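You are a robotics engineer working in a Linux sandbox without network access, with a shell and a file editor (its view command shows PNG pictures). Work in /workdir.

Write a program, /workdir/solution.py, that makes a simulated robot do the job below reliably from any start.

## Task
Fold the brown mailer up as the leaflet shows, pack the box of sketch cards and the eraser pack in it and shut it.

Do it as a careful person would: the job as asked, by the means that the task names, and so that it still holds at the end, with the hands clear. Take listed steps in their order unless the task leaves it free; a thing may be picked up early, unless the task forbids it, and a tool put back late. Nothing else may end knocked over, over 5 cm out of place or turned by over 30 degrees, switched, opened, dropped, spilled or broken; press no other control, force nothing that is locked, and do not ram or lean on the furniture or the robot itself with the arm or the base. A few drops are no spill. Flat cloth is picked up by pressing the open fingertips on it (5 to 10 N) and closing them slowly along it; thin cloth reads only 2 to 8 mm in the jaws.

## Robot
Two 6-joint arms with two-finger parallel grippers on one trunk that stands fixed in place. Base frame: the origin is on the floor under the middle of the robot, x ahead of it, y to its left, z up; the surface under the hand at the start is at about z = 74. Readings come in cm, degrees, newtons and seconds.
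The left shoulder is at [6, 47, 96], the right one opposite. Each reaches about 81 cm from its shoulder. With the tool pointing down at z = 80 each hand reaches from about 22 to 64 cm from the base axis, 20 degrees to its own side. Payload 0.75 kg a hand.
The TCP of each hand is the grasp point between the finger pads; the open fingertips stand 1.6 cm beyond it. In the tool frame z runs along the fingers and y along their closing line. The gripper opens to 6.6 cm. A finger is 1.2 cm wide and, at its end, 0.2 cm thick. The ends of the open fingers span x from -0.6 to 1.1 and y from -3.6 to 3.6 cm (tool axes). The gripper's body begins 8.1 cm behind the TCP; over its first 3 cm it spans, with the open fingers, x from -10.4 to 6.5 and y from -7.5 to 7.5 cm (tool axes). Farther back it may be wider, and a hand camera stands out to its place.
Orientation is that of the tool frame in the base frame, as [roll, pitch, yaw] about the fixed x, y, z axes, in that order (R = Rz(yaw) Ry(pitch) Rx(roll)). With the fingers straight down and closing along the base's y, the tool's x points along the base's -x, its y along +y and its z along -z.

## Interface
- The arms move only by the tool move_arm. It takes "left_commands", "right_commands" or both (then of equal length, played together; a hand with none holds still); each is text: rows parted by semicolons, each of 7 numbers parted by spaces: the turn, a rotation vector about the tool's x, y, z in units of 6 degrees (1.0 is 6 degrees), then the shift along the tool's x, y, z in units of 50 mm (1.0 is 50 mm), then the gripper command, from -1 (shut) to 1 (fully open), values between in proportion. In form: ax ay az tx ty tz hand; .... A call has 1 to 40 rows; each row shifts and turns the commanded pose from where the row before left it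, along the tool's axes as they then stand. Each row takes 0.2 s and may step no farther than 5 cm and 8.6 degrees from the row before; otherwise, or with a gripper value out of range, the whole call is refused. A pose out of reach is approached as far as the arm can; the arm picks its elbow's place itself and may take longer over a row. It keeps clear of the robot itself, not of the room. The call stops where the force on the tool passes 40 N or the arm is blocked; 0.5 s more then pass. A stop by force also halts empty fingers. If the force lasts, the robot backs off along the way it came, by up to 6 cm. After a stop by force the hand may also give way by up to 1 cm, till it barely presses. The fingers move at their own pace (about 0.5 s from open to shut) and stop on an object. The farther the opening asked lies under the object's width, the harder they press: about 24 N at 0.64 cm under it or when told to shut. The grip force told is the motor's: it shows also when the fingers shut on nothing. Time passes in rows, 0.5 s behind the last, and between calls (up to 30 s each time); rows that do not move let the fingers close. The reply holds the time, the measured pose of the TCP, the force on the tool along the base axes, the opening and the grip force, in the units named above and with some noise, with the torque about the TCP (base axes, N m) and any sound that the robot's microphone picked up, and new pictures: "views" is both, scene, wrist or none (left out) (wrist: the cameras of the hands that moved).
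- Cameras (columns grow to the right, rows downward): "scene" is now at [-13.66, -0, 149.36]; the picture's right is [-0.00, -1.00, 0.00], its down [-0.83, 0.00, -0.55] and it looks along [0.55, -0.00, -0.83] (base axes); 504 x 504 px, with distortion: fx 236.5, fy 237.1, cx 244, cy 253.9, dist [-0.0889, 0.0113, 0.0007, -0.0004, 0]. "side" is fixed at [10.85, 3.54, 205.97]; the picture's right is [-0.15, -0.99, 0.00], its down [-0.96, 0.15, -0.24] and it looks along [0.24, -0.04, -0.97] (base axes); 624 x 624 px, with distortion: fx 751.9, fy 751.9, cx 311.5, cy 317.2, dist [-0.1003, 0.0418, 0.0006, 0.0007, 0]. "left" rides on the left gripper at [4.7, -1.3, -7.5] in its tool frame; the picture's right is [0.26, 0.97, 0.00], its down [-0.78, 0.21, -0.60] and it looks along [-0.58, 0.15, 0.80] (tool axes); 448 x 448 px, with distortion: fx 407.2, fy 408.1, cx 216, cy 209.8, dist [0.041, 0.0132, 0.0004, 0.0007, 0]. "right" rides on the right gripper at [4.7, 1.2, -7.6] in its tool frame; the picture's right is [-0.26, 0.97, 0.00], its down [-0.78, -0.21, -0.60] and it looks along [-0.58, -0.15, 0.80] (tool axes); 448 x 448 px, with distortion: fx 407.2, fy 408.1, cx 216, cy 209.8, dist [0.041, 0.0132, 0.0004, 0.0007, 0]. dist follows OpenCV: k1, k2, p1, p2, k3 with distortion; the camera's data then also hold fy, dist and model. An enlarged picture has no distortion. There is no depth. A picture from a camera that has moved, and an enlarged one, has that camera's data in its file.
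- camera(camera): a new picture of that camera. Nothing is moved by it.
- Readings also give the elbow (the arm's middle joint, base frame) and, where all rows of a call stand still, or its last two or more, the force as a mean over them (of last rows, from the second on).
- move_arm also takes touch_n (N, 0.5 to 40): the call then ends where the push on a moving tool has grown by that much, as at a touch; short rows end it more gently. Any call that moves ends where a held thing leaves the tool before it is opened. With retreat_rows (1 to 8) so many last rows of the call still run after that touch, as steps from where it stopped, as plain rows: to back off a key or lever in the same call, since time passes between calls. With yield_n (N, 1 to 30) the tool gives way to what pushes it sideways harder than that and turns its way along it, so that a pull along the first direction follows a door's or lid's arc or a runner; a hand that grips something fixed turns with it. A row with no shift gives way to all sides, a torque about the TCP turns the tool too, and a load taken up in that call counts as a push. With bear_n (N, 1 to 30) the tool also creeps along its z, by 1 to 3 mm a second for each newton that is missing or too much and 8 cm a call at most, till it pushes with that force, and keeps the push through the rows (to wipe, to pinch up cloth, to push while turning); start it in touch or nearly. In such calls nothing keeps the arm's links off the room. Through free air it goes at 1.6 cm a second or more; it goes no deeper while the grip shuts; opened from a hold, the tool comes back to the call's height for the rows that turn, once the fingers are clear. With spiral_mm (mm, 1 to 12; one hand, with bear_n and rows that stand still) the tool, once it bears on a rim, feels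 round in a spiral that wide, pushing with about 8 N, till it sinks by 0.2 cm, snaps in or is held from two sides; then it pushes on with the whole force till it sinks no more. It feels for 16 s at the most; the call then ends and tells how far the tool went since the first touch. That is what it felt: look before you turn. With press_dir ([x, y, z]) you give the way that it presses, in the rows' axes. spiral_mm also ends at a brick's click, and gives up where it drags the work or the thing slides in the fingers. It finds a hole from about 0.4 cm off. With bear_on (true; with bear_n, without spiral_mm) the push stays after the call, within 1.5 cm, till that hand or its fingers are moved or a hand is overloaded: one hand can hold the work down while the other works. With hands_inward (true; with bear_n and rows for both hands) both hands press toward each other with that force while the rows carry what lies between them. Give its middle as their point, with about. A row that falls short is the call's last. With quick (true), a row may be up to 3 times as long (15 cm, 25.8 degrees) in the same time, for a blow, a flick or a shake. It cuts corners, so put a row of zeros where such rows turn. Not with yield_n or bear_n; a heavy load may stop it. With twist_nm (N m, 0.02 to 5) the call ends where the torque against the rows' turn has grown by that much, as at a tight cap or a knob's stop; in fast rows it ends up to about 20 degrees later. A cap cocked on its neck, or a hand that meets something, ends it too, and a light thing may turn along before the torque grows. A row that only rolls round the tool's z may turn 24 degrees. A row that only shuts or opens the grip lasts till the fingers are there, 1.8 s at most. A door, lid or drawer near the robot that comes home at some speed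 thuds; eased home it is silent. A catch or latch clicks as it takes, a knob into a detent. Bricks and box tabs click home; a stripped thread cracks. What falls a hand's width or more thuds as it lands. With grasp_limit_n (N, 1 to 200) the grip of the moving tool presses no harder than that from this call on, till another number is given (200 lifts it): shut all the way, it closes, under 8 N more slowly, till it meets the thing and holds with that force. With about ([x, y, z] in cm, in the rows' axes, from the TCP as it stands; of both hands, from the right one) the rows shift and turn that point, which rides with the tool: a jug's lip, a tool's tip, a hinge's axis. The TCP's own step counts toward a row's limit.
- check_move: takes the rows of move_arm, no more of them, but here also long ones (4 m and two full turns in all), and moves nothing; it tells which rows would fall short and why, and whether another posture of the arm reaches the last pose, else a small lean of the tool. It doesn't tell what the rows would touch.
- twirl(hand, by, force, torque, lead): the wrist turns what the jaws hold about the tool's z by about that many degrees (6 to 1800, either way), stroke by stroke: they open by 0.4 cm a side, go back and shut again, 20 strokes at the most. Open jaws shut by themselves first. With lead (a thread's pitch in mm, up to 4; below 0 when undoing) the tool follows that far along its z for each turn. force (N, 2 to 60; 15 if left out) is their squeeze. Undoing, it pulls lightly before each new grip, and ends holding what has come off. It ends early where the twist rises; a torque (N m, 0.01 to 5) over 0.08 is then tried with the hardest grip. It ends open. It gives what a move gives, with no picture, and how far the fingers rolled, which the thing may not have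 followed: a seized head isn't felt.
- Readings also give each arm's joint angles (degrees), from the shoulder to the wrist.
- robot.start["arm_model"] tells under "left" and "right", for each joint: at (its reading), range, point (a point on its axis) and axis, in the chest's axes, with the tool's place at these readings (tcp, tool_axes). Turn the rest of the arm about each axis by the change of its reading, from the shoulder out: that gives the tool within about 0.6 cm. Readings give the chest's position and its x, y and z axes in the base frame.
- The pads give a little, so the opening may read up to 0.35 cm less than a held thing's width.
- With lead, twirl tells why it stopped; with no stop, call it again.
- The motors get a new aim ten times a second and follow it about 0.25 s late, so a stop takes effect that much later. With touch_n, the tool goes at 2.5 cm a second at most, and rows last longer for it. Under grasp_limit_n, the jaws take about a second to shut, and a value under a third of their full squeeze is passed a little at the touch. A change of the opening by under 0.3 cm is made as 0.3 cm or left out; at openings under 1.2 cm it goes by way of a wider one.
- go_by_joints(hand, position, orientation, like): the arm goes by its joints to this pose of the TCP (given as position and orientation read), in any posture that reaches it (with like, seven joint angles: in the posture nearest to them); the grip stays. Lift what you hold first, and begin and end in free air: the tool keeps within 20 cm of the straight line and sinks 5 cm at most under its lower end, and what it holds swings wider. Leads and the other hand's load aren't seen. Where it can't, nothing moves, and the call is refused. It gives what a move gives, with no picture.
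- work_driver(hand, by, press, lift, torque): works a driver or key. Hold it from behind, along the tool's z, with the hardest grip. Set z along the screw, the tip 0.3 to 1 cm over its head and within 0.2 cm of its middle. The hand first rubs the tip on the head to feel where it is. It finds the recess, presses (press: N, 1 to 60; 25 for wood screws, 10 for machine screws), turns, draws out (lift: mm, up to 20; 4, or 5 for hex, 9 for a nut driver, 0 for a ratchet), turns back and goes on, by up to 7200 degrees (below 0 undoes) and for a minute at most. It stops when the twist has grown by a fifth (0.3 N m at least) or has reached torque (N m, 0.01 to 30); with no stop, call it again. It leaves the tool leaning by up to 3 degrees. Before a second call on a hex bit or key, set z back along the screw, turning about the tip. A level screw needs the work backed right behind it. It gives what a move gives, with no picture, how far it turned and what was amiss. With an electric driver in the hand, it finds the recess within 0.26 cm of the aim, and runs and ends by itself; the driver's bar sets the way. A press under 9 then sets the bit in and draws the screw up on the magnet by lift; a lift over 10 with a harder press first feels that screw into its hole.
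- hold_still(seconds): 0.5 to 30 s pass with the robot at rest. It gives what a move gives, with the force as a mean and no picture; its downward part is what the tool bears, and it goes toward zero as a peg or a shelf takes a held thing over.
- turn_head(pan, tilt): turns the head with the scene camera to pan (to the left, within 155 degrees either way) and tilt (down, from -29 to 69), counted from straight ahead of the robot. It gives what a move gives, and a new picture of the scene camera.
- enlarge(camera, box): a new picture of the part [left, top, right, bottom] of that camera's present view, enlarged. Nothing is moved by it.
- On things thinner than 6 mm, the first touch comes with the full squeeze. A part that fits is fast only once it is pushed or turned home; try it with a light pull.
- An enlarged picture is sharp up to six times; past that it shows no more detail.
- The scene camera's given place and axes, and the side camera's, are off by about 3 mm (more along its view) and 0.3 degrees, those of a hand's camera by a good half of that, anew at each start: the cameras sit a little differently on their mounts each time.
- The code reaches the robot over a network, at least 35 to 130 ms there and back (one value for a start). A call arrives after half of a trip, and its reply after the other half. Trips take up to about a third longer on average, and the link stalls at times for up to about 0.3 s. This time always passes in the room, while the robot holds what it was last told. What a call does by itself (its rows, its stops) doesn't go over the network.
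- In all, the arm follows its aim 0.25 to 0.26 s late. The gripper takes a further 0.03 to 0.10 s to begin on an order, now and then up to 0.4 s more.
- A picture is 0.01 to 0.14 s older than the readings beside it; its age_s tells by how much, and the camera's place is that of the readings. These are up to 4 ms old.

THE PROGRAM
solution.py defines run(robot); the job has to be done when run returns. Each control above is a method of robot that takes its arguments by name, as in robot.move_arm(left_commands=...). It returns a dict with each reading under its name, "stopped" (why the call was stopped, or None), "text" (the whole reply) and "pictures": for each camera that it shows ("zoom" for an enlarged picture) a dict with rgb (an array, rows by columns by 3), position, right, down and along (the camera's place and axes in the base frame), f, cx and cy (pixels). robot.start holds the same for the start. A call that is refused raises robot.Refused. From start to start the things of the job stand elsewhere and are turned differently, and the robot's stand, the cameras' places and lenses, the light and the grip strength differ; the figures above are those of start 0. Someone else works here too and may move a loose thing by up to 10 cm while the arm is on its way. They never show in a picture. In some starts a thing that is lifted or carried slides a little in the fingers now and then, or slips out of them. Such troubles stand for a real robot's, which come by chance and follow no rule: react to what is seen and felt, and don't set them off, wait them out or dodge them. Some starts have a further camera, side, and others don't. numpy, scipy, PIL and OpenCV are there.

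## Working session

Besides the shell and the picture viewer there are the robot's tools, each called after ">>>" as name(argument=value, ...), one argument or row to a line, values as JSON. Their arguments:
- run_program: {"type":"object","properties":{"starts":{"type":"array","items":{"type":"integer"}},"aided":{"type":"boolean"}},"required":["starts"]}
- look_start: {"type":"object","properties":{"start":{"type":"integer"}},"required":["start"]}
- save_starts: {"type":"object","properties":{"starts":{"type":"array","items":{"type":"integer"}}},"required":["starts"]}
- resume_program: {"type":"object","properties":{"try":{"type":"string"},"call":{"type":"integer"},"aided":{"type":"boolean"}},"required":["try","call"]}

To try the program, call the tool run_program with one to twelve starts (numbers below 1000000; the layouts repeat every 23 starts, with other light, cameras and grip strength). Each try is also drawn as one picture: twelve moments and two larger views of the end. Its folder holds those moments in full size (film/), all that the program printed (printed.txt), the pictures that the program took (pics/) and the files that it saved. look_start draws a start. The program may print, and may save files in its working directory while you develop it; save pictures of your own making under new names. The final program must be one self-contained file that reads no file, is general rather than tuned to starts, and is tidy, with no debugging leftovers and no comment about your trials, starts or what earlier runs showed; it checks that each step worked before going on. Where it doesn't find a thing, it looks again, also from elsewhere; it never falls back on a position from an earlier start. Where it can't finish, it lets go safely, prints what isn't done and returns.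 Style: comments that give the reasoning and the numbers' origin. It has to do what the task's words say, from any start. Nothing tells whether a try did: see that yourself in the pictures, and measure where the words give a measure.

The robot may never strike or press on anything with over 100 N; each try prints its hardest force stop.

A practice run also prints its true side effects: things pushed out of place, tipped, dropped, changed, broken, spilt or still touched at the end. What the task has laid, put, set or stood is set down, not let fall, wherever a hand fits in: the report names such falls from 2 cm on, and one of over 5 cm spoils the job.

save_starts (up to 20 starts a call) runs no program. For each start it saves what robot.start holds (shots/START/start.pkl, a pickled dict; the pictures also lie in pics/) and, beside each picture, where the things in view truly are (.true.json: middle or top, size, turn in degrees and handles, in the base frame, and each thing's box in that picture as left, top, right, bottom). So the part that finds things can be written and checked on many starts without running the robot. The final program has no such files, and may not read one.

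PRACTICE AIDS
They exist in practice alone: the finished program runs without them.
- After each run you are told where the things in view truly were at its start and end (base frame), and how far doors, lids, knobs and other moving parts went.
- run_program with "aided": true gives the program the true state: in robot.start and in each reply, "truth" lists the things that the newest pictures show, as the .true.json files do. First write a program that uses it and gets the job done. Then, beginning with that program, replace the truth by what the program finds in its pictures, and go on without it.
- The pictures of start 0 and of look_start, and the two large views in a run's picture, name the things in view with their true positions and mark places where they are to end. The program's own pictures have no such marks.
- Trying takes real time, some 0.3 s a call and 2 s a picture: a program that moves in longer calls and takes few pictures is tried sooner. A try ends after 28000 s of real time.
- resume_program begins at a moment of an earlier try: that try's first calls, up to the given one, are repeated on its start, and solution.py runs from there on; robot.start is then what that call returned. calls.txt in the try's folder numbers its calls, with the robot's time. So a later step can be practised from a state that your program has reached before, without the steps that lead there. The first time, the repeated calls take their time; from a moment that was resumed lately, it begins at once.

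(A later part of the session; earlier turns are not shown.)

```bash
cd /workdir; cat dev/harness.py; grep -n "" runs/082_start80/log.txt | sed -n '/==== stage 5/,$p' | cut -c1-200 | head -120
```

```text
# ---- development harness
import pickle, glob, os, copy, traceback
np.set_printoptions(precision=2, suppress=True, linewidth=200)
TN={'front wall':'front','back wall':'back','lid':'lid'}
for _s in SIDES:
    for _a,_b in (('outer wall','outer'),('wall top','rim'),('inner wall','inner'),('front ear','front ear'),('back ear','back ear'),('lid wing','wing')): TN[NAME[_s]+' '+_a]=(_b,_s)
def short(n): return n if isinstance(n,str) else ''.join(w[0] for w in n[0].split()).upper()+{'outer':'u','rim':'m','inner':'n','wing':'g'}.get(n[0],'')+'LR'[n[1]<0].lower()
class Tap:
    def __init__(s,robot,n=0):
        s._r=robot; s.start=robot.start; s.Refused=robot.Refused; s.n=n; s.truth={}; s.fresh={}; s.t=0; s.note(robot.start)
    def note(s,r):
        s.t=r.get('t',s.t)
        for t in r.get('truth') or []:
            n=t['name'].replace('brown mailer ',''); n=TN.get(n,'tuck' if 'tuck' in n else n); s.truth[n]=t; s.fresh[n]=s.n
        if r.get('stopped') or 'heard' in r.get('text',''): LOG('   keys',[k for k in r if not k.startswith(('left_','right_'))])
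        if 'text' in r:
            for l in r['text'].split('\n'):
                if l and not l.startswith(('left_','right_','left joints','right joints','t:','chest','head','picture')) and 'it has an f' not in l and 'stops so far' not in l and 'truth' not in l: LOG('   >>',l[:200])
    def __getattr__(s,name):
        def f(**k):
            s.n+=1; r=getattr(s._r,name)(**k); s.note(r); return r
        return f
_LOGF=[None]; _print=print
def LOG(*a):
    if _LOGF[0] is None: _LOGF[0]=open('log.txt','w')
    _print(*a,file=_LOGF[0],flush=True)
def true_M(job):
    t=job.robot.truth['brown mailer']; return flat_pose(t['centre'][0],t['centre'][1],74.,t['yaw']+90)
def true_angles(job): return {k:v['now'] for k,v in job.robot.truth.items() if 'now' in v}
def T(job,label='',cam='scene',half=20):
    if cam=='scene': job.zoom(apply(job.M,[2,0,3]),half)
    elif cam=='side':
        c=View(job.side_pic); Q=apply(inv(c.given),apply(job.M,[2,0,3])); x,y=c.pixels(Q); d=half/Q[2]*c.f[0]
        job.robot.enlarge(camera='side',box=[int(x-d),int(y-d),int(x+d),int(y+d)])
    elif cam: job.robot.camera(camera=cam)
    R=job.robot; t=R.truth.get('brown mailer')
    if t: LOG('T#%d'%R.n,label,t['centre'],t['yaw']+90,'tilt',t['tilt'],' '.join('%s=%.0f%s'%(short(k),v['now'],'' if R.fresh[k]==R.n else '?') for k,v in sorted(R.truth.items(),key=lambda kv:str(kv[0])) if 'now' in v and abs(v['now'])>.5))
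def S(job,*sides):
    for s in sides:
        h=job.arms[s]; Mi=inv(job.M)
        LOG('  #%d'%job.robot.n,NAME[s][0],'at',(Mi@h.now)[:3,3],'lag',Mi[:3,:3]@h.lag,'F',Mi[:3,:3]@h.force,'o',h.width,'w%d'%h.q_read[4])
def save(job,name):
    r=job.robot; job.__dict__.pop('_mis',0); job.robot=job.arms.robot=None
    pickle.dump((to_plain(job.__dict__),r.n,r.truth),open('state_%s.pkl'%name,'wb')); job.robot=job.arms.robot=r
    LOG('saved',name,'call',r.n,'t',r.t)
def to_plain(o):
    if isinstance(o,dict): return {k:to_plain(v) for k,v in o.items()}
    if isinstance(o,(list,tuple)): return type(o)(to_plain(v) for v in o)
    if type(o).__name__ in globals() and hasattr(o,'__dict__'): return {'__cls__':type(o).__name__,'d':to_plain(o.__dict__)}
    return o
def from_plain(o):
    if isinstance(o,dict):
        if '__cls__' in o:
            x=object.__new__(globals()[o['__cls__']]); x.__dict__=from_plain(o['d']); return x
        return {k:from_plain(v) for k,v in o.items()}
    if isinstance(o,(list,tuple)): return type(o)(from_plain(v) for v in o)
    return o
def load(robot,cls,run,name):
    d,n,truth=pickle.load(open(glob.glob('/workdir/runs/%s*/state_%s.pkl'%(run,name))[0],'rb'))
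    job=object.__new__(cls); job.__dict__=from_plain(d); job.robot=job.arms.robot=Tap(robot,n)
    job.arms.__dict__.setdefault('stopped',{1,-1}); job.arms.__dict__.setdefault('cramped',False)
    for h in job.arms.hands.values(): h.__dict__.setdefault('barred',[])
    for k,v in truth.items(): job.robot.truth.setdefault(k,v); job.robot.fresh.setdefault(k,0)
    return job
def fresh(robot,cls):
    job=cls(Tap(robot)); return job
T_=T
def noted(job,angles): return lambda f:f
def Q(job,s,label=''):
    h=job.arms[s]; LOG('  q',label,h.q_read.astype(int),'err',h.q_goal-h.q_read,'way',h.way.round(0).astype(int),'lag',h.lag,'F',h.force)
def truth_pose(job):
    R=job.robot; A=[];B=[]; F=panel_frames(true_angles(job))
    for k,t in R.truth.items():
        if 'pivot' in t and R.fresh[k]==R.n and k in PANELS and (PANELS[k].parent=='floor' or k[0] in('rim','inner') and abs(R.truth.get(('outer',k[1]),{}).get('now',99))<5):
            A.append(apply(F[PANELS[k].parent],PANELS[k].hinge)[:2]); B.append(t['pivot'][:2])
    t=R.truth['brown mailer']; A=np.array(A+[[0,0]]); B=np.array(B+[t['centre'][:2]])
    f=lambda x:np.r_[(A@turn(Z,x[2])[:2,:2].T+x[:2]-B).ravel()/.04,(x[2]-t['yaw']-90)/.3]
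    return least_squares(f,[*t['centre'][:2],t['yaw']+90],loss='soft_l1').x
def sync(job,label='',off=(-.67,0,-.45)):
    T(job,label); x=truth_pose(job)+off; job.M=flat_pose(x[0],x[1],74,x[2]); job.angles=true_angles(job)
def true_item(job,name,off=(-.67,0)):
    t=job.robot.truth[name]; return flat_pose(t['centre'][0]+off[0],t['centre'][1]+off[1],74,t['yaw'])

# ---- automatic log of the moves
import sys
JOB=[None]; WATCH=set()
_move=Arms.move
def logged_move(self,paths,grip=None,push=None,**k):
    fr=sys._getframe(1); names=[]
    while fr and len(names)<2:
        if fr.f_code.co_name not in('<lambda>','step','until','logged_move'): names.append((fr.f_code.co_name,fr.f_lineno))
        fr=fr.f_back
    job=JOB[0]
    try: return _move(self,paths,grip,push,**k)
    finally:
        if job is not None and not getattr(job,'dry',0):
            Mi=inv(job.M) if job.M is not None else np.eye(4); o=''
            for s in SIDES:
                if s in paths or s in (grip or {}) or s in (push or {}):
                    h=self[s]; f=lambda v,d:' '.join('%.*f'%(d,x) for x in v)
                    o+=' | %s %s lag %s F %s o%.2f'%(NAME[s][0],f((Mi@h.now)[:3,3],1),f(Mi[:3,:3]@h.lag,1),f(Mi[:3,:3]@h.force,0),h.width)
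            LOG('  #%d %s:%d<%s%s'%(job.robot.n,*names[0],names[1][0],o))
            if names[0][0] in WATCH or names[1][0] in WATCH and names[0][0] not in('leave','come'): T(job,'')
Arms.move=logged_move
DATA=[]
def pack_view(v): return dict(png=cv2.imencode('.png',v.rgb)[1],f=v.f,centre=v.centre,dist=v.dist,given=v.given,pose=v.pose)
def keep(job,kind,**more):
    """a record for working on the vision offline"""
    R=job.robot; DATA.append(dict(kind=kind,n=R.n,views=[pack_view(v) for v in VIEWS],hands=[(h.now,h.opening) for h in job.arms.hands.values()],
        truth=copy.deepcopy(R.truth),fresh=dict(R.fresh),D=getattr(job,'D',None),palettes={k:dict(vars(p)) for k,p in job.palettes.items()},**more))
    pickle.dump(DATA[-1],open('data2.pkl','ab')); DATA.clear(); VIEWS.clear()
VIEWS=[]
TRUE_NAME={RIGHT:'box of sketch cards',LEFT:'eraser pack'}
def aided_M(job):
    x=truth_pose(job); return job.D@flat_pose(x[0],x[1],74,x[2])
def aided_item(job,item):
    t=job.robot.truth[TRUE_NAME[item.side]]; return job.D@flat_pose(t['centre'][0],t['centre'][1],t['foot_top_z'][0],t['yaw'])
def P3(T): return '(%.2f %.2f %.1f)'%(T[0,3],T[1,3],yaw_of(T))
class Logged:
    """uses no truth; logs it where there is some"""
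    def zoom(self,*a):
        v=super().zoom(*a); VIEWS.append(v); return v
    def hand_view(self,*a):
        v=super().hand_view(*a); VIEWS.append(v); return v
    def prepare(self):
        super().prepare(); self.D=None
        if self.robot.truth: x=truth_pose(self); self.D=self.M@inv(flat_pose(x[0],x[1],74,x[2])); LOG('D',P3(self.D))
        LOG('M',P3(self.M),'easel %.1f %.1f leaflet %.1f table %.1f'%(self.easel_x,self.easel_y,self.leaflet_x,self.table_x))
        for s in SIDES: LOG('offsets',self.arms[s].offsets,'mount',self.arms[s].mount[:3,3])
        for k,p in self.palettes.items(): LOG('palette',k,np.array(list(vars(p).values()))*[100,100,1,100,100])
        keep(self,'prepare',M=self.M)
    def misfit(self,*a):
        m=super().misfit(*a); self._mis=getattr(self,'_mis',[])+[round(float(m),1)]; return m
    def look(self,creases=()):
        prior=dict(M0=self.M,angles0=dict(self.angles),creases=list(creases)); self._mis=[]; VIEWS.clear()
        try: super().look(creases)
        finally:
            R=self.robot; ta=true_angles(self); o=''
            if self.D is not None: o='err '+P3(inv(aided_M(self))@self.M)+' tilt %s'%R.truth['brown mailer']['tilt']
            LOG('LOOK #%d t%.0f'%(R.n,R.t),P3(self.M),o,'misfit',self._mis,' '.join('%s=%.0f'%(short(k),a)+('/%.0f'%ta[k] if R.fresh.get(k)==R.n and abs(ta[k]-a)>3 else '') for k,a in self.angles.items() if k in creases or abs(a-prior['angles0'][k])>3 or R.fresh.get(k)==R.n and abs(ta[k]-a)>7))
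            keep(self,'look',M=self.M,angles=dict(self.angles),**prior)
    def expect_unmoved(self):
        VIEWS.clear()
        try: super().expect_unmoved()
        finally:
            if VIEWS:
                if self.D is not None and norm((aided_M(self)-self.M)[:3,3])>.5: LOG('UNMOVED? true',P3(aided_M(self)),'taken',P3(self.M))
                keep(self,'unmoved',M=self.M,angles=dict(self.angles))
    def find(self,item):
        VIEWS.clear()
        try: super().find(item); LOG('FIND',item.name,P3(item.pose),'in M',P3(inv(self.M)@item.pose),'edge'*item.on_edge,'true %s tilt %s'%(P3(aided_item(self,item)),self.robot.truth[TRUE_NAME[item.side]]['tilt']) if self.D is not None else '')
        finally: keep(self,'find',side=item.side,A=item.pose,M=self.M,angles=dict(self.angles))
    def close_look(self,item):
        VIEWS.clear(); A=None
        try: A=super().close_look(item); LOG('CLOSE',P3(inv(item.pose)@A)); return A
        finally: keep(self,'close',side=item.side,A0=item.pose,A=A,on_edge=item.on_edge)
def play_stages(job,first=0,last=99):
    JOB[0]=job
    for k,(_,stage) in list(enumerate(job.stages()))[first:last+1]:
        LOG('==== stage',k)
        try: stage()
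        except Trouble as e: print('NOT DONE:',e); return
        save(job,'s%d'%k)
    print('all done, t=%.0f'%job.robot.t)

def print(*a,**k):
    _print(*a,**k)
    if 'fake' not in sys.modules: LOG('!!',*a)

def load_at(robot,cls,run,name,n):
    """the job as it was after the look that ended at call n"""
    job=load(robot,cls,run,name); f=open(glob.glob('/workdir/runs/%s*/data2.pkl'%run)[0],'rb')
    while True:
        r=pickle.load(f)
        if r['kind']=='look' and r['n']==n: break
    job.M,job.angles=r['M'],r['angles']; job.robot.n=n
    s=job.robot._r.hold_still(seconds=0.5)
    for h in job.arms.hands.values(): h.read(s); h.opening=h.width; h.adopt(h.forward(h.q_read+h.sag))
    return job
141:==== stage 5
142:  #147 come:934<hold | r -1.8 -3.5 1.0 lag 0.1 0.3 0.4 F 1 -0 2 o0.00
143:  #149 hold:958<hold_floor | r -1.7 -3.4 0.4 lag -0.0 0.2 -0.2 F -4 -7 23 o0.00
144:  #150 come:934<fold_ear | l -11.1 15.1 5.7 lag -0.2 0.2 -0.0 F -3 2 3 o4.49
145:  #151 fold_ear:1474<fold_ears | l -12.1 11.7 2.3 lag -0.1 0.1 -0.1 F -2 2 3 o4.49
146:  #152 sweep:1469<fold_ear | l -4.0 9.7 2.0 lag -0.5 -0.4 0.1 F -3 5 2 o4.49
147:  #153 sweep:1469<fold_ear | l -4.7 7.0 3.2 lag -0.6 -0.3 -0.2 F 1 2 -1 o2.35
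148:  #154 fold_ear:1480<fold_ears | l -4.5 6.8 3.4 lag -0.8 -0.1 -0.4 F 3 -2 -1 o0.55
149:  #155 sweep:1469<fold_ear | l -4.4 10.2 1.9 lag -0.1 -0.0 -0.1 F 3 -2 -3 o4.37
150:  #156 leave:927<fold_ear | l -7.4 27.5 30.2 lag 0.2 -0.5 -0.2 F -1 0 -2 o4.37
151:  #157 come:934<fold_ear | l 13.2 15.5 4.9 lag 0.0 -0.3 -0.1 F -5 2 1 o4.37
152:  #158 fold_ear:1474<fold_ears | l 12.8 11.7 1.0 lag 0.2 0.0 0.3 F -5 3 2 o4.37
153:  #159 sweep:1469<fold_ear | l 4.9 9.5 2.2 lag -0.2 -0.2 0.0 F -3 3 2 o4.37
154:  #160 sweep:1469<fold_ear | l 5.5 6.9 2.9 lag 0.0 -0.2 0.2 F -4 3 3 o2.30
155:  #161 fold_ear:1480<fold_ears | l 5.6 6.8 2.9 lag 0.0 -0.1 0.1 F -2 2 2 o0.00
156:  #162 sweep:1469<fold_ear | l 4.7 10.2 1.8 lag -0.1 0.0 0.1 F 3 -2 -4 o4.44
157:  #163 leave:927<fold_ear | l -7.4 27.3 30.2 lag 0.1 -0.3 -0.2 F -1 -1 -2 o4.44
158:  #164 leave:927<unhold | r -7.2 -27.1 30.3 lag -0.1 0.0 -0.3 F 0 1 -2 o0.00
159:LOOK #165 t469 (39.85 -0.03 -3.8) err (-0.16 -0.08 0.2) tilt 0 misfit [0.1] front=83 back=72 FEl=92 BEl=82
160:saved s5 call 165 t 469.2
161:==== stage 6
162:  #167 come:934<hold | l -1.9 3.0 1.3 lag 0.2 0.2 0.1 F 1 -1 1 o0.00
163:  #169 hold:958<hold_floor | l -2.0 3.0 0.4 lag 0.3 0.2 -0.1 F -5 4 21 o0.00
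164:  #170 come:934<fold_ear | r -11.8 -15.6 4.9 lag -0.3 0.2 0.1 F -1 -2 2 o4.44
165:  #171 fold_ear:1474<fold_ears | r -12.4 -11.7 1.5 lag 0.0 -0.2 -0.0 F -1 -2 3 o4.44
166:  #172 sweep:1469<fold_ear | r -4.8 -9.4 2.1 lag -0.0 0.1 0.2 F -3 -4 1 o4.44
167:  #173 sweep:1469<fold_ear | r -5.6 -7.0 2.8 lag -0.2 0.3 0.3 F -0 -2 -2 o2.35
168:  #174 fold_ear:1480<fold_ears | r -5.7 -6.9 2.8 lag -0.1 0.2 0.3 F -2 -4 1 o0.53
169:  #175 sweep:1469<fold_ear | r -4.9 -10.2 1.9 lag 0.1 -0.0 0.2 F 1 3 -3 o4.37
170:  #176 leave:927<fold_ear | r -6.4 -27.5 30.1 lag 0.4 0.0 -0.1 F -0 1 -1 o4.37
171:  #177 come:934<fold_ear | r 14.1 -15.3 2.9 lag 0.1 -0.1 0.4 F -5 -3 1 o4.37
172:  #178 fold_ear:1474<fold_ears | r 14.2 -12.9 1.2 lag -1.2 1.1 -1.2 F -8 -10 15 o4.21
173:!! Looking again, as the right hand did not get where it was meant to.
174:  #179 withdraw:986<fold_ears | r 14.2 -12.8 1.4 lag 0.0 -0.1 -0.2 F 4 2 -2 o5.24
175:  #180 withdraw:986<fold_ears | r 15.1 -17.2 4.6 lag 0.3 -0.0 0.6 F 7 3 -3 o5.27
176:  #181 withdraw:986<fold_ears | r 15.2 -17.2 19.5 lag 0.2 -0.0 0.5 F 1 -0 -2 o5.27
177:  #182 leave:927<withdraw | r -6.1 -27.4 30.3 lag 0.1 -0.1 -0.3 F 4 1 0 o5.27
178:  #183 withdraw:986<fold_ears | l -1.8 2.8 0.6 lag -0.2 0.1 -0.2 F -3 2 2 o0.99
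179:  #184 withdraw:986<fold_ears | l -2.6 5.3 5.8 lag -0.1 -0.1 0.1 F 3 -3 -3 o0.99
180:  #185 withdraw:986<fold_ears | l -2.6 5.6 19.9 lag -0.2 -0.4 0.1 F 0 0 -2 o0.99
181:  #186 leave:927<withdraw | l -9.7 26.8 30.4 lag 0.1 -0.3 -0.4 F 2 -1 2 o0.99
182:  #187 park:923<withdraw | l -9.5 26.6 30.0 lag -0.1 -0.2 -0.0 F -3 2 -3 o0.99 | r -6.2 -27.4 30.5 lag 0.1 -0.0 -0.5 F 1 -1 -1 o5.27
183:LOOK #188 t538 (39.95 -0.25 -3.6) err (-0.14 -0.10 0.1) tilt 0 misfit [0.5] FEr=96 BEr=-18
184:  #189 come:934<hold | l -1.7 3.5 1.3 lag 0.0 -0.3 0.2 F -0 1 2 o0.00
185:  #191 hold:958<hold_floor | l -1.6 3.3 0.4 lag -0.1 -0.1 -0.1 F -6 8 22 o0.00
186:  #192 come:934<fold_ear | r 14.0 -15.1 3.3 lag 0.1 -0.2 0.1 F -5 -3 2 o4.37
187:  #193 fold_ear:1474<fold_ears | r 14.3 -12.7 1.2 lag -1.2 0.9 -1.1 F -7 -9 13 o4.26
188:!! Looking again, as the right hand did not get where it was meant to.
189:  #194 withdraw:986<fold_ears | r 14.3 -12.6 1.4 lag 0.0 -0.1 -0.2 F -1 -1 -1 o5.31
190:  #195 withdraw:986<fold_ears | r 15.3 -17.1 4.5 lag 0.2 0.1 0.6 F 6 2 -3 o5.31
191:  #196 withdraw:986<fold_ears | r 15.3 -17.1 19.5 lag 0.2 0.1 0.5 F 0 0 -2 o5.31
192:  #197 leave:927<withdraw | r -6.5 -27.5 30.5 lag 0.2 0.3 -0.5 F 3 1 0 o5.31
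193:  #198 withdraw:986<fold_ears | l -1.4 3.2 0.5 lag -0.2 0.1 -0.1 F -4 3 3 o0.99
194:  #199 withdraw:986<fold_ears | l -2.1 5.4 5.9 lag -0.3 0.1 0.0 F 3 -4 -2 o0.99
195:  #200 withdraw:986<fold_ears | l -2.2 5.8 19.9 lag -0.2 -0.3 0.1 F -0 -0 -3 o0.99
196:  #201 leave:927<withdraw | l -9.7 27.1 30.2 lag 0.1 -0.4 -0.2 F 2 -1 2 o0.99
197:  #202 park:923<withdraw | l -9.5 26.8 29.9 lag -0.1 -0.1 0.1 F -3 2 -2 o0.99 | r -6.5 -27.3 30.4 lag 0.2 0.1 -0.4 F 1 -0 -2 o5.31
198:LOOK #203 t582 (40.01 -0.47 -3.4) err (-0.12 -0.03 -0.0) tilt 0 misfit [0.7] FEr=96 BEr=-18
199:  #204 come:934<hold | l -1.6 3.2 1.6 lag -0.1 0.0 -0.2 F 0 -1 1 o0.00
200:  #206 hold:958<hold_floor | l -1.6 3.2 0.4 lag -0.1 0.0 -0.1 F -3 5 23 o0.00
201:  #207 come:934<fold_ear | r 14.0 -15.5 3.2 lag 0.2 0.2 0.2 F -6 -3 2 o4.42
202:  #208 fold_ear:1474<fold_ears | r 14.2 -12.7 1.2 lag -1.1 1.0 -1.2 F -8 -8 13 o4.30
203:!! Looking again, as the right hand did not get where it was meant to.
204:  #209 withdraw:986<fold_ears | r 13.9 -12.7 1.4 lag 0.3 -0.0 -0.2 F 6 4 -0 o5.24
205:  #210 withdraw:986<fold_ears | r 15.0 -17.2 4.6 lag 0.4 0.1 0.5 F 5 1 -3 o5.27
206:  #211 withdraw:986<fold_ears | r 15.3 -17.0 19.5 lag 0.1 -0.1 0.5 F 0 0 -2 o5.27
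207:  #212 leave:927<withdraw | r -6.5 -27.0 30.3 lag 0.1 0.0 -0.3 F 3 1 1 o5.27
208:  #213 withdraw:986<fold_ears | l -1.4 3.0 0.5 lag -0.1 0.1 -0.1 F -3 3 2 o0.99
209:  #214 withdraw:986<fold_ears | l -2.2 5.4 5.8 lag -0.2 -0.1 0.1 F 5 -4 -2 o0.99
210:  #215 withdraw:986<fold_ears | l -2.3 5.5 20.0 lag -0.1 -0.2 0.0 F -1 0 -1 o0.99
211:  #216 leave:927<withdraw | l -9.3 27.4 30.4 lag -0.3 -0.4 -0.4 F 3 -2 1 o0.99
212:  #217 park:923<withdraw | l -9.5 26.9 29.9 lag -0.1 0.1 0.1 F -4 1 -2 o0.99 | r -6.5 -27.0 30.5 lag 0.0 -0.0 -0.5 F -0 -2 -1 o5.27
213:LOOK #218 t625 (39.93 -0.57 -3.4) err (-0.16 -0.02 -0.2) tilt 0 misfit [0.7] FEr=94 BEr=-18
214:  #219 come:934<hold | l -1.8 3.3 1.1 lag 0.1 -0.1 0.3 F -2 1 1 o0.00
215:  #221 hold:958<hold_floor | l -1.5 3.2 0.4 lag -0.2 -0.0 -0.1 F -4 4 22 o0.00
216:  #222 come:934<fold_ear | r 14.3 -15.4 3.1 lag -0.1 0.1 0.3 F -5 -2 2 o4.37
217:  #223 fold_ear:1474<fold_ears | r 14.3 -12.6 1.2 lag -1.1 0.9 -1.2 F -8 -9 12 o4.26
218:!! Looking again, as the right hand did not get where it was meant to.
219:  #224 withdraw:986<fold_ears | r 14.3 -12.5 1.3 lag -0.0 -0.1 -0.2 F -2 -1 -1 o5.29
220:  #225 withdraw:986<fold_ears | r 15.3 -16.7 4.8 lag 0.1 -0.2 0.4 F 6 3 -3 o5.29
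221:  #226 withdraw:986<fold_ears | r 15.5 -16.8 19.7 lag -0.1 -0.1 0.3 F 0 1 -2 o5.29
222:  #227 leave:927<withdraw | r -6.3 -27.1 30.5 lag -0.1 0.3 -0.5 F 3 1 0 o5.29
223:  #228 withdraw:986<fold_ears | l -1.3 3.1 0.5 lag -0.2 0.1 -0.1 F -2 2 2 o0.99
224:  #229 withdraw:986<fold_ears | l -2.1 5.4 5.8 lag -0.3 -0.0 0.1 F 4 -3 -3 o0.99
225:  #230 withdraw:986<fold_ears | l -2.2 5.6 19.8 lag -0.2 -0.2 0.2 F -0 -0 -2 o0.99
226:  #231 leave:927<withdraw | l -9.1 27.6 30.6 lag -0.5 -0.6 -0.6 F 3 -1 1 o0.99
227:  #232 park:923<withdraw | l -9.3 27.1 30.0 lag -0.2 -0.0 0.0 F -3 2 -3 o0.99 | r -6.4 -26.9 30.7 lag 0.0 0.1 -0.7 F 0 -1 -3 o5.29
228:LOOK #233 t669 (39.91 -0.82 -2.9) err (-0.11 -0.02 -0.1) tilt 0 misfit [0.9] FEr=94 BEr=-18
229:  #234 come:934<hold | l -1.6 2.9 1.6 lag -0.1 0.3 -0.2 F -0 -1 2 o0.00
230:  #236 hold:958<hold_floor | l -1.7 2.9 0.4 lag 0.0 0.3 -0.1 F -3 5 21 o0.00
231:  #237 come:934<fold_ear | r 14.0 -15.2 3.3 lag 0.2 -0.1 0.1 F -5 -3 3 o4.37
232:  #238 fold_ear:1474<fold_ears | r 14.1 -12.7 1.2 lag -1.0 0.9 -1.1 F -7 -8 12 o4.28
233:!! Looking again, as the right hand did not get where it was meant to.
234:  #239 withdraw:986<fold_ears | r 14.1 -12.5 1.3 lag -0.1 -0.1 -0.2 F 4 2 -2 o5.24
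235:  #240 withdraw:986<fold_ears | r 15.1 -17.0 4.8 lag 0.2 0.0 0.4 F 6 2 -4 o5.24
236:  #241 withdraw:986<fold_ears | r 15.2 -17.0 19.7 lag 0.0 0.0 0.3 F 1 1 -2 o5.24
237:  #242 leave:927<withdraw | r -6.7 -26.8 30.5 lag 0.2 0.3 -0.5 F 3 1 0 o5.24
238:  #243 withdraw:986<fold_ears | l -1.6 2.7 0.5 lag -0.2 0.2 -0.1 F -1 3 3 o0.99
239:  #244 withdraw:986<fold_ears | l -2.3 5.2 5.7 lag -0.2 -0.1 0.1 F 3 -4 -2 o0.99
240:  #245 withdraw:986<fold_ears | l -2.2 5.2 19.7 lag -0.3 -0.1 0.3 F -0 -1 -2 o0.99
241:  #246 leave:927<withdraw | l -8.9 27.7 30.2 lag -0.5 -0.3 -0.2 F 2 -1 2 o0.99
242:  #247 park:923<withdraw | l -9.1 27.5 29.8 lag -0.2 -0.1 0.2 F -3 2 -3 o0.99 | r -6.5 -26.6 30.5 lag -0.1 0.0 -0.5 F -0 -0 -2 o5.24
243:LOOK #248 t712 (39.90 -1.04 -2.5) err (-0.10 -0.07 -0.1) tilt 0 misfit [0.9] FEr=95 BEr=-17
244:  #249 come:934<hold | l -1.5 3.1 1.2 lag -0.2 0.1 0.2 F 1 -1 1 o0.00
245:  #251 hold:958<hold_floor | l -1.4 3.0 0.4 lag -0.3 0.2 -0.1 F -1 3 20 o0.00
246:  #252 come:934<fold_ear | r 14.0 -15.1 3.4 lag 0.1 -0.3 0.0 F -6 -2 2 o4.44
247:  #253 fold_ear:1474<fold_ears | r 14.2 -12.7 1.2 lag -1.1 0.9 -1.2 F -9 -9 13 o4.32
248:!! Looking again, as the right hand did not get where it was meant to.
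249:  #254 withdraw:986<fold_ears | r 14.2 -12.6 1.4 lag 0.0 -0.1 -0.2 F 3 2 -1 o5.29
250:  #255 withdraw:986<fold_ears | r 15.1 -17.0 4.7 lag 0.3 -0.0 0.5 F 6 2 -3 o5.29
251:  #256 withdraw:986<fold_ears | r 15.3 -17.0 19.8 lag 0.1 0.0 0.2 F -0 -1 -2 o5.29
252:  #257 leave:927<withdraw | r -6.7 -26.4 30.3 lag -0.0 0.2 -0.3 F 2 0 1 o5.29
253:  #258 withdraw:986<fold_ears | l -1.1 2.8 0.5 lag -0.4 0.3 -0.1 F -1 2 2 o0.99
254:  #259 withdraw:986<fold_ears | l -2.1 5.3 5.7 lag -0.2 0.0 0.1 F 4 -4 -2 o0.99
255:  #260 withdraw:986<fold_ears | l -2.1 5.5 19.8 lag -0.2 -0.2 0.2 F 0 0 -2 o0.99
256:  #261 leave:927<withdraw | l -9.1 27.7 30.2 lag -0.1 -0.1 -0.2 F 3 -2 2 o0.99
257:  #262 park:923<withdraw | l -9.1 27.7 29.9 lag -0.1 -0.1 0.1 F -3 2 -2 o0.99 | r -6.8 -26.4 30.5 lag 0.0 0.2 -0.5 F 1 -1 -1 o5.29
258:LOOK #263 t756 (39.83 -1.21 -2.2) err (-0.13 -0.06 0.0) tilt 0 misfit [0.4] FEr=95 BEr=-17
259:  #264 come:934<hold | l -2.0 3.3 1.3 lag 0.3 -0.1 0.2 F -2 1 2 o0.00
260:  #266 hold:958<hold_floor | l -1.7 3.1 0.4 lag 0.0 0.1 -0.1 F -5 6 20 o0.00
```

```bash
cd /workdir; cat dev/dry.py; cat /tmp/margins.py; sed -n 1,217p src/d_w_fit.py
```

```text
#!/usr/bin/env python3
"""dry.py <<EOF ... script using j ... EOF : runs the program's motions with ideal arms and reports tight places."""
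import sys; sys.path.insert(0,'/workdir/dev'); import fake,numpy as np,cv2,traceback,pickle
G=fake.source(); globals().update({k:v for k,v in G.items() if k[0]!='_'})
NOTES=[]; SHOTS=[]; OBST={}; ONLY=[]
def noted(job,angles):
    def deco(f):
        def g(*a,**k):
            T=f(*a,**k); NOTES.append((T,angles(*a,**k))); return T
        return g
    return deco
G['noted']=noted
for n in ('S','T_','T','LOG','sync'): globals()[n]=G[n]=lambda *a,**k:None
def hand_cloud(T,o,k=3): return np.vstack([apply(P,fake.PARTS[a]['S'][::k]) for a,P in fake.part_poses(T,o).items()])
def card_gaps(M,ang,T,o):
    F=panel_frames(ang); PP=fake.part_poses(T,o); out={}; c=apply(T,[0,0,-11])
    tips=[apply(T,[0,sg*o/2,0]) for sg in (1,-1)]
    for n in F:
        W=apply(M@F[n],fake.panel_samples(G,n)); W=W[np.linalg.norm(W-c,axis=1)<15]
        if not len(W): continue
        for a,P in PP.items():
            V=W[np.linalg.norm(W-tips[a=='f-'],axis=1)>1.7] if a[0]=='f' else W
            if len(V):
                d=fake.sd(a,P,V).min()-.125
                if d<(.1 if a[0]=='f' else 1.0): out[short(n)+'/'+(a[0] if a[0]=='f' else a)]=min(d,out.get(short(n)+'/'+a[0],9))
    return out
class DryArms(Arms):
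    def __init__(s,job):
        s.job=job; s.hands=fake.hands(G); s.quiet=False; s.carrying=False; s.stopped=set(); s.cramped=False
        for k,h in s.hands.items():
            A=job.parked(k); h.q_goal=h.q_read=h.inverse(A,h.at); h.opening=h.width=OPEN; h.sag=np.zeros(6)
    def play(s,rows,options):
        rows={k:[x[:2] for x in r] for k,r in rows.items()}; n=len(next(iter(rows.values()))); bad={}
        def low(key,v,i):
            if v<bad.get(key,(99,))[0]: bad[key]=(v,i)
        for i in range(n):
            for k,r in rows.items():
                h=s[k]; T,o=r[i]; q=h.inverse(T,h.q_goal); t=NAME[k][0]+':'
                if np.abs(q-h.q_goal).max()>22: low(t+'jump',-np.abs(q-h.q_goal).max(),i)
                h.q_goal=h.q_read=q; h.opening=o; h.width=max(o,getattr(s,'held',.25))
                reach=norm(T[:3,3]-21.55*T[:3,2]-[6,k*47,96]); m=np.minimum(q-h.limits[:,0],h.limits[:,1]-q)
                if reach>57.5: low(t+'reach',58.5-reach,i)
                if m.min()<10: low(t+'limit%d'%(m.argmin()+1),m.min(),i)
                if q[4]<15: low(t+'pitch',q[4],i)
            if s.quiet or (i%2 and i<n-1): continue
            ang=dict(s.job.angles)
            for k,r in rows.items():
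                if NOTES:
                    d=[norm(N[:3,3]-r[i][0][:3,3])+norm(N[:3,:3]-r[i][0][:3,:3]) for N,_ in NOTES]
                    if min(d)<1: ang.update(NOTES[int(np.argmin(d))][1])
            for k,h in s.hands.items():
                T,o=h.goal,h.opening; t=NAME[k][0]+':'
                if k in rows or ang!=s.job.angles:
                    for key,v in card_gaps(s.job.M,ang,T,o).items(): low(t+key,v,i)
                if k in rows:
                    d,a,w=fake.hand_room(T,o)
                    if d<(1.5 if w=='plate' else .8): low(t+w+'/'+a,d,i)
                    if OBST:
                        W=hand_cloud(T,o)
                        for nm,(B,size) in OBST.items():
                            d=(np.abs(apply(inv(B),W)-[0,0,size[2]/2])-np.array(size)/2).max(1).min()
                            if d<3: low(t+nm,d,i)
            hh=fake.hand_hand(s[1].goal,s[1].opening,s[-1].goal,s[-1].opening)
            if hh[0]<2.5: low('HH/%s/%s'%hh[1:],hh[0],i)
            s.last=ang
        if ONLY: bad={k:v for k,v in bad.items() if any(o in k for o in ONLY)}
        if bad:
            fr=[f for f in traceback.extract_stack() if f.name not in('move','play','<module>','logged_move')]
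            print('%s:%s<%s [%d]'%(fr[-1].name if fr else '',(fr[-1].lineno if fr else 0),fr[-2].name if len(fr)>1 else '',n),' '.join('%s=%.1f@%d'%(k,*v) for k,v in bad.items()))
        return {'stopped':None}
    def take(s,reply,moved): pass
class Dummy:
    def __getattr__(s,n): return lambda **k:{}
def dry(cls,x=34,angles=None,lane=0):
    j=object.__new__(cls); j.lane=lane; j.latched=set(); j.easel_x=43.5; j.easel_y=lane+34; j.leaflet_x=65; j.table_x=22; j.expect_unmoved=lambda:None; j.close_look=lambda it:it.pose; j.expect_held=lambda it:None; j.M=flat_pose(x,lane,74,0); j.angles={**{n:0. for n in PANELS if n!='floor'},**(angles or {})}; j.arms=DryArms(j); j.robot=Dummy(); j.dry=True; return j
def snap(j,ang=None): SHOTS.append((j.M,{**j.angles,**(ang or {})},[(h.goal,h.opening) for h in j.arms.hands.values()]))
exec(sys.stdin.read())
if SHOTS: cv2.imwrite('/workdir/pics/m.png',np.vstack([fake.draw(G,M,a,h,size=300) for M,a,h in SHOTS])[...,::-1])
import collections,itertools
RES=collections.defaultdict(dict); CUR=[None]
class Q(DryArms):
    def play(s,rows,options):
        fr=[f for f in traceback.extract_stack() if f.name not in('move','play','<module>','logged_move','<lambda>','go','sweep','swing','come','leave','hold','unhold','pinch','hold_floor','hold_rim')]
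        for k,r in rows.items():
            h=s[k]
            for T,o,_ in r:
                q=h.inverse(T,h.q_goal); h.q_goal=h.q_read=q; h.opening=o; h.width=max(o,getattr(s,'held',.25))
                m=np.minimum(q-h.limits[:,0],h.limits[:,1]-q); reach=60-norm(T[:3,3]-21.55*T[:3,2]-[6,k*47,96])
                P=apply(T,BODY); pl=np.maximum(P[:,0]-PLATE_X,P[:,2]-PLATE_TOP).min()
                for key,v in [('j%d'%(i+1),m[i]) for i in range(6)]+[('reach',reach),('pitch',q[4]),('plate',pl)]:
                    key=NAME[k][0]+key; d=RES[CUR[0]]
                    if v<d.get(key,(99,))[0]: d[key]=(v,CUR[1])
        return {'stopped':None}
CUR.append(None)
up={'back':90,'front':90}; ears={**up,**{(n+' ear',s):90 for n in('front','back') for s in SIDES}}
tray={**ears,**{(n,s):90 for n in('outer','rim','inner') for s in SIDES}}
E=lambda a,**k:{**up,**{(n+' ear',s):a for n in('front','back') for s in SIDES}}
steps_=[('pry back',33,{},lambda j:j.pry_ear(RIGHT,'back')),('raise back',33,{},lambda j:j.raise_wall(RIGHT,'back')),
 ('set back',33,{'back':72},lambda j:j.set_wall('back',j.station(35.5))),('pry front',39.5,{'back':90},lambda j:j.pry_ear(RIGHT,'front')),
 ('raise front',39.5,{'back':90},lambda j:j.raise_wall(RIGHT,'front')),('set front',39.5,{'back':90,'front':72},lambda j:j.set_wall('front',j.station(39.5)))]
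for s in SIDES:
    steps_+=[('hold_floor '+NAME[s],39.5,up,lambda j,s=s:j.hold_floor(s))]
    for n in END: steps_+=[('ear %s %s'%(n,NAME[s]),39.5,E(-22),lambda j,s=s,n=n:j.fold_ear(s,n))]
    steps_+=[('lift '+NAME[s],39.5,ears,lambda j,s=s:j.lift_side(s)),('roll '+NAME[s],39.5,{**ears,('outer',s):37},lambda j,s=s:j.roll_side(s))]
steps_+=[('bend_flap',39.5,tray,lambda j:j.bend_flap(RIGHT)),('wings_in',39.5,{**tray,'tuck':57},lambda j:j.wings_in(SHUTTING_PLACE))]
for name,x,ang,f in steps_:
    for lane in (0,-5.5):
        for dx,dy,yaw in ((0,0,0),(-1.3,1,4),(-1.3,-1,-4),(1.3,1,-4),(1.3,-1,4),(-1.3,-1,4),(-1.3,1,-4)):
            j=dry(Job,x,ang,lane); j.arms=Q(j); j.M=moved(j.M,[dx,dy,yaw]); CUR[:]=name+(' nominal' if dx==0 else ''),(lane,dx,dy,yaw)
            try: f(j)
            except Trouble as e: print(name,e)
for n,d in RES.items():
    o=' '.join('%s=%.1f%s'%(k,v,c if 'nominal' not in n else '(%s)'%c[0]) for k,(v,c) in d.items() if v<{'r':1.5,'p':2.5 if 'plate' in k else 10,'j':6}[k[1]])
    if o: print(n,':',o)
# ---------------------------------------------------------------------------
# Fitting the half folded mailer, and the things to be packed, to a picture
# ---------------------------------------------------------------------------

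NAMES = list(PANELS)
CREASES = NAMES[1:]
OUTLINES = [(k, PANELS[name].outline) for k, name in enumerate(NAMES)]
CHART_SCALE, CHART_SHIFT = 20, np.array([14, 23])


def chart_of_blank():
    """A map of the flat blank that holds each panel's number, and -1 beside them."""
    chart = np.full((46 * CHART_SCALE,) * 2, -1, np.int16)
    for k, outline in OUTLINES + [(-1, slot) for slot in SLOTS]:
        cv2.fillPoly(chart, [np.round((outline + CHART_SHIFT) * CHART_SCALE * 16).astype(np.int32)], k, shift=4)
    return chart


CHART = chart_of_blank()


def owner(points):
    """The number of the panel that each point of the flat blank belongs to."""
    cell = np.clip((points[..., :2] + CHART_SHIFT) * CHART_SCALE + 0.5, 0, len(CHART) - 1).astype(int)
    return CHART[cell[..., 1], cell[..., 0]]


def mailer_lines():
    """Short pieces of the cut edges (on both faces) and of the creases.

    Each has its panel, its middle, its span, and the normals of the two faces that meet in it.
    """
    pieces = []
    for k, outline in OUTLINES + [(0, slot) for slot in SLOTS]:
        corners = lift(outline, CARD / 2)
        for a, b in zip(corners, np.roll(corners, -1, 0)):
            count = int(np.ceil(norm(b - a) / 0.8))
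            for p in a + (b - a) * ((np.arange(count) + 0.5) / count)[:, None]:
                out = np.cross(unit(b - a), Z)
                out = out if owner(p - 0.1 * out) == k else -out
                beyond = owner(p + 0.1 * out)
                if beyond >= 0 and NAMES[beyond] == PANELS[NAMES[k]].parent:
                    pieces.append((k, p, (b - a) / count, Z, -Z, True))
                elif beyond < 0 or PANELS[NAMES[beyond]].parent != NAMES[k]:
                    pieces += [(k, p + face * CARD / 2, (b - a) / count, face, out, False) for face in (Z, -Z)]
    return [np.array(column) for column in zip(*pieces)]


LINE_PANEL, LINE_MIDDLE, LINE_SPAN, LINE_FACE, LINE_OUT, LINE_IS_CREASE = mailer_lines()


def frames_of(M, angles):
    return M @ np.array(list(panel_frames(angles).values()))


def outlines_of(frames):
    return [apply(frames[k], lift(outline, CARD / 2)) for k, outline in OUTLINES]


def hidden(frames, eye, points):
    """Whether a panel lies between the eye and each point."""
    R, t = frames[:, :3, :3], frames[:, None, :3, 3]
    start, way = (points - t) @ R, (eye - points) @ R
    share = (CARD / 2 - start[..., 2]) / (way[..., 2] + 1e-9)
    met = owner(start + share[..., None] * way) == np.arange(len(frames))[:, None]
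    return (met & (share * np.linalg.norm(eye - points, axis=1) > 0.3)).any(0)


class Evidence:
    """What a view says about a shape: where it has edges of each direction, and where the shape's colour.

    Scores count the cm of edge and the square cm of area that agree with the picture, less those that do not.
    """
    TURNS = 12

    def __init__(self, view, colour, known, point):
        self.view, self.eye, self.known = view, view.pose[:3, 3], known
        self.scale = view.f[0] / apply(inv(view.pose), point)[2]        # pixels to a cm
        self.colour = cv2.resize((colour * known).astype(np.float32), None, fx=0.5, fy=0.5,
                                 interpolation=cv2.INTER_AREA)
        slopes = [[cv2.Sobel(image, cv2.CV_32F, *way) / 8 for way in ((1, 0), (0, 1))]
                  for image in (np.log(view.bright + 10), 3 * view.brown)]
        self.sharp = []
        for a in np.arange(self.TURNS) * 180 / self.TURNS:
            across = np.sqrt(sum((gx * sin(a) - gy * cos(a)) ** 2 for gx, gy in slopes))
            across = np.maximum(0, across - 0.8 * cv2.GaussianBlur(across, (0, 0), 4))     # drops soft shadows
            # An edge counts up to 0.8, and a line drawn where there is none costs 0.2.
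            self.sharp.append(((across / (across + 0.04) - 0.2) * known).astype(np.float32))
        self.soften(1.5)

    def soften(self, pixels):
        self.edges = np.array([cv2.GaussianBlur(image, (0, 0), pixels).ravel() for image in self.sharp])

    def lines(self, ends):
        """The lines are drawn into one image, so that an edge counts once however many of them lie on it."""
        px = self.view.sixteenths(ends)
        turns = np.round(np.arctan2(*(px[:, 1] - px[:, 0]).T[::-1]) / np.pi * self.TURNS) % self.TURNS
        drawn = np.zeros((self.view.size,) * 2, np.uint8)
        for k in np.unique(turns):
            cv2.polylines(drawn, px[turns == k], False, int(k) + 1, 2, shift=4)
        at = np.flatnonzero(drawn > 0)
        return float(self.edges[drawn.ravel()[at] - 1, at].sum()) / self.scale / 2

    def area(self, outlines):
        return float(self.colour[self.view.covered(outlines, 0.5)].sum()) * 4 / self.scale ** 2


def climb(score, x, strides, rounds):
    """Change one number at a time for as long as the score rises; each round halves the strides."""
    x = np.array(x, float)
    best = score(x)
    for share in 0.5 ** np.arange(rounds):
        for _ in range(6):
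            before = best
            for stride in np.diag(strides) * share:
                for way in (stride, -stride):
                    reached = best
                    for _ in range(12):
                        tried = score(x + way)
                        if tried <= best:
                            break
                        x, best = x + way, tried
                    if best > reached:
                        break
            if best < before + 0.3:
                break
    return x, best


def moved(M, x):
    """The pose M, slid by x[0] and x[1] along its own axes and turned by x[2]."""
    return M @ flat_pose(x[0], x[1], 0, x[2])


def mailer_score(evidence, M, angles):
    """How well the lines of the model that face the camera, and its area, agree with the picture."""
    frames = frames_of(M, angles)
    R, t = frames[LINE_PANEL, :3, :3], frames[LINE_PANEL, :3, 3]
    middles, spans = np.einsum("nij,nj->ni", R, LINE_MIDDLE) + t, np.einsum("nij,nj->ni", R, LINE_SPAN)
    sight = np.einsum("nij,ni->nj", R, evidence.eye - middles)
    bent = np.abs([angles.get(name, 0) for name in NAMES]) > 25       # a flatter crease hardly shows
    shown = (bent[LINE_PANEL] | ~LINE_IS_CREASE) & (((sight * LINE_FACE).sum(1) > 0) | ((sight * LINE_OUT).sum(1) > 0))
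    shown[shown] = ~hidden(frames, evidence.eye, middles[shown])
    ends = np.stack([middles - spans / 2, middles + spans / 2], 1)[shown]
    return evidence.lines(ends) + 0.7 * evidence.area(outlines_of(frames))


def fit_pose(evidence, M, angles):
    """The mailer's rough pose, with its creases as they are, and what the score has gained by it."""
    evidence.soften(2.5)
    x, best = climb(lambda x: mailer_score(evidence, moved(M, x), angles), np.zeros(3), [1, 1, 3], 3)
    return moved(M, x), best - mailer_score(evidence, M, angles)


def fit_mailer(evidence, M, expected, creases):
    """The mailer's pose and angles. The creases named may have any angle, the others have changed little."""
    def score(M, angles):
        """Where the picture cannot tell, as for a hidden panel, the expected angle wins."""
        doubts = [(0.06 if name in creases else 0.25) * min(abs(angles[name] - expected[name]), 25) for name in CREASES]
        return mailer_score(evidence, M, angles) - sum(doubts)

    def variants(angles, name, stride):
        """The narrow rim shows too little; it is taken to bend as much as the inner wall."""
        names = [name, ("rim", name[1])] if name[0] == "inner" else [name]
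        return [{**angles, **dict.fromkeys(names, a)} for a in range(-32 if "ear" in name[0] else 0, 106, stride)]

    def refine(M, angles, names, stride):
        x, best = climb(lambda x: score(moved(M, x), {**angles, **dict(zip(names, x[3:]))}),
                        [0, 0, 0] + [angles[name] for name in names],
                        stride * np.array([0.07, 0.07, 0.2] + [1] * len(names)), 2)
        return moved(M, x), {**angles, **dict(zip(names, x[3:]))}, best

    def scan(M, angles):
        """Try the first crease over its whole range, each time with the best angles for the others."""
        evidence.soften(1.5)
        states = variants(angles, creases[0], 5)
        for name in creases[1:]:
            states = [max(variants(state, name, 8), key=partial(score, M)) for state in states]
        states = sorted(states, key=partial(score, M))[-4:] + [angles]
        return max((refine(M, state, creases, 4) for state in states), key=lambda fit: fit[2])[:2]

    angles = expected
    for _ in range(3):
        M, before = fit_pose(evidence, M, angles)[0], angles
        if creases:
            M, angles = scan(M, angles)
        if max(abs(angles[name] - before[name]) for name in CREASES) < 12:
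            break
    for blur, stride in ((1.5, 3), (0.6, 1)):
        evidence.soften(blur)
        M, angles, _ = refine(M, angles, [name for name in CREASES if name[0] != "rim"], stride)
    return M, angles


CORNERS = np.array([(a, b, c) for a in (-0.5, 0.5) for b in (-0.5, 0.5) for c in (0, 1)])
# A box's four sides and its top, each wound round its outward normal.
FACES = np.array([(0, 1, 3, 2), (4, 6, 7, 5), (0, 4, 5, 1), (2, 3, 7, 6), (1, 5, 7, 3)])


def faces_of(A, size, eye):
    """The faces of a small box that are turned to the eye."""
    faces = apply(A, CORNERS * size)[FACES]
    return faces[(np.cross(faces[:, 1] - faces[:, 0], faces[:, 2] - faces[:, 1]) * (eye - faces[:, 0])).sum(1) > 0]


def fit_box(evidence, A, size):
    """A small box's pose on the plane that it lies on, from the guess A, and its score."""
    def score(x):
        faces = faces_of(moved(A, x), size, evidence.eye)
        ends = np.stack([faces, np.roll(faces, -1, 1)], 2).reshape(-1, 2, 3)
        return evidence.lines(ends) + evidence.area(faces)

    x = np.zeros(3)
    for blur, stride in ((3, 0.6), (1, 0.1)):
        evidence.soften(blur)
        x, best = climb(score, x, stride * np.array([1, 1, 12]), 3)
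    return moved(A, x), best
```

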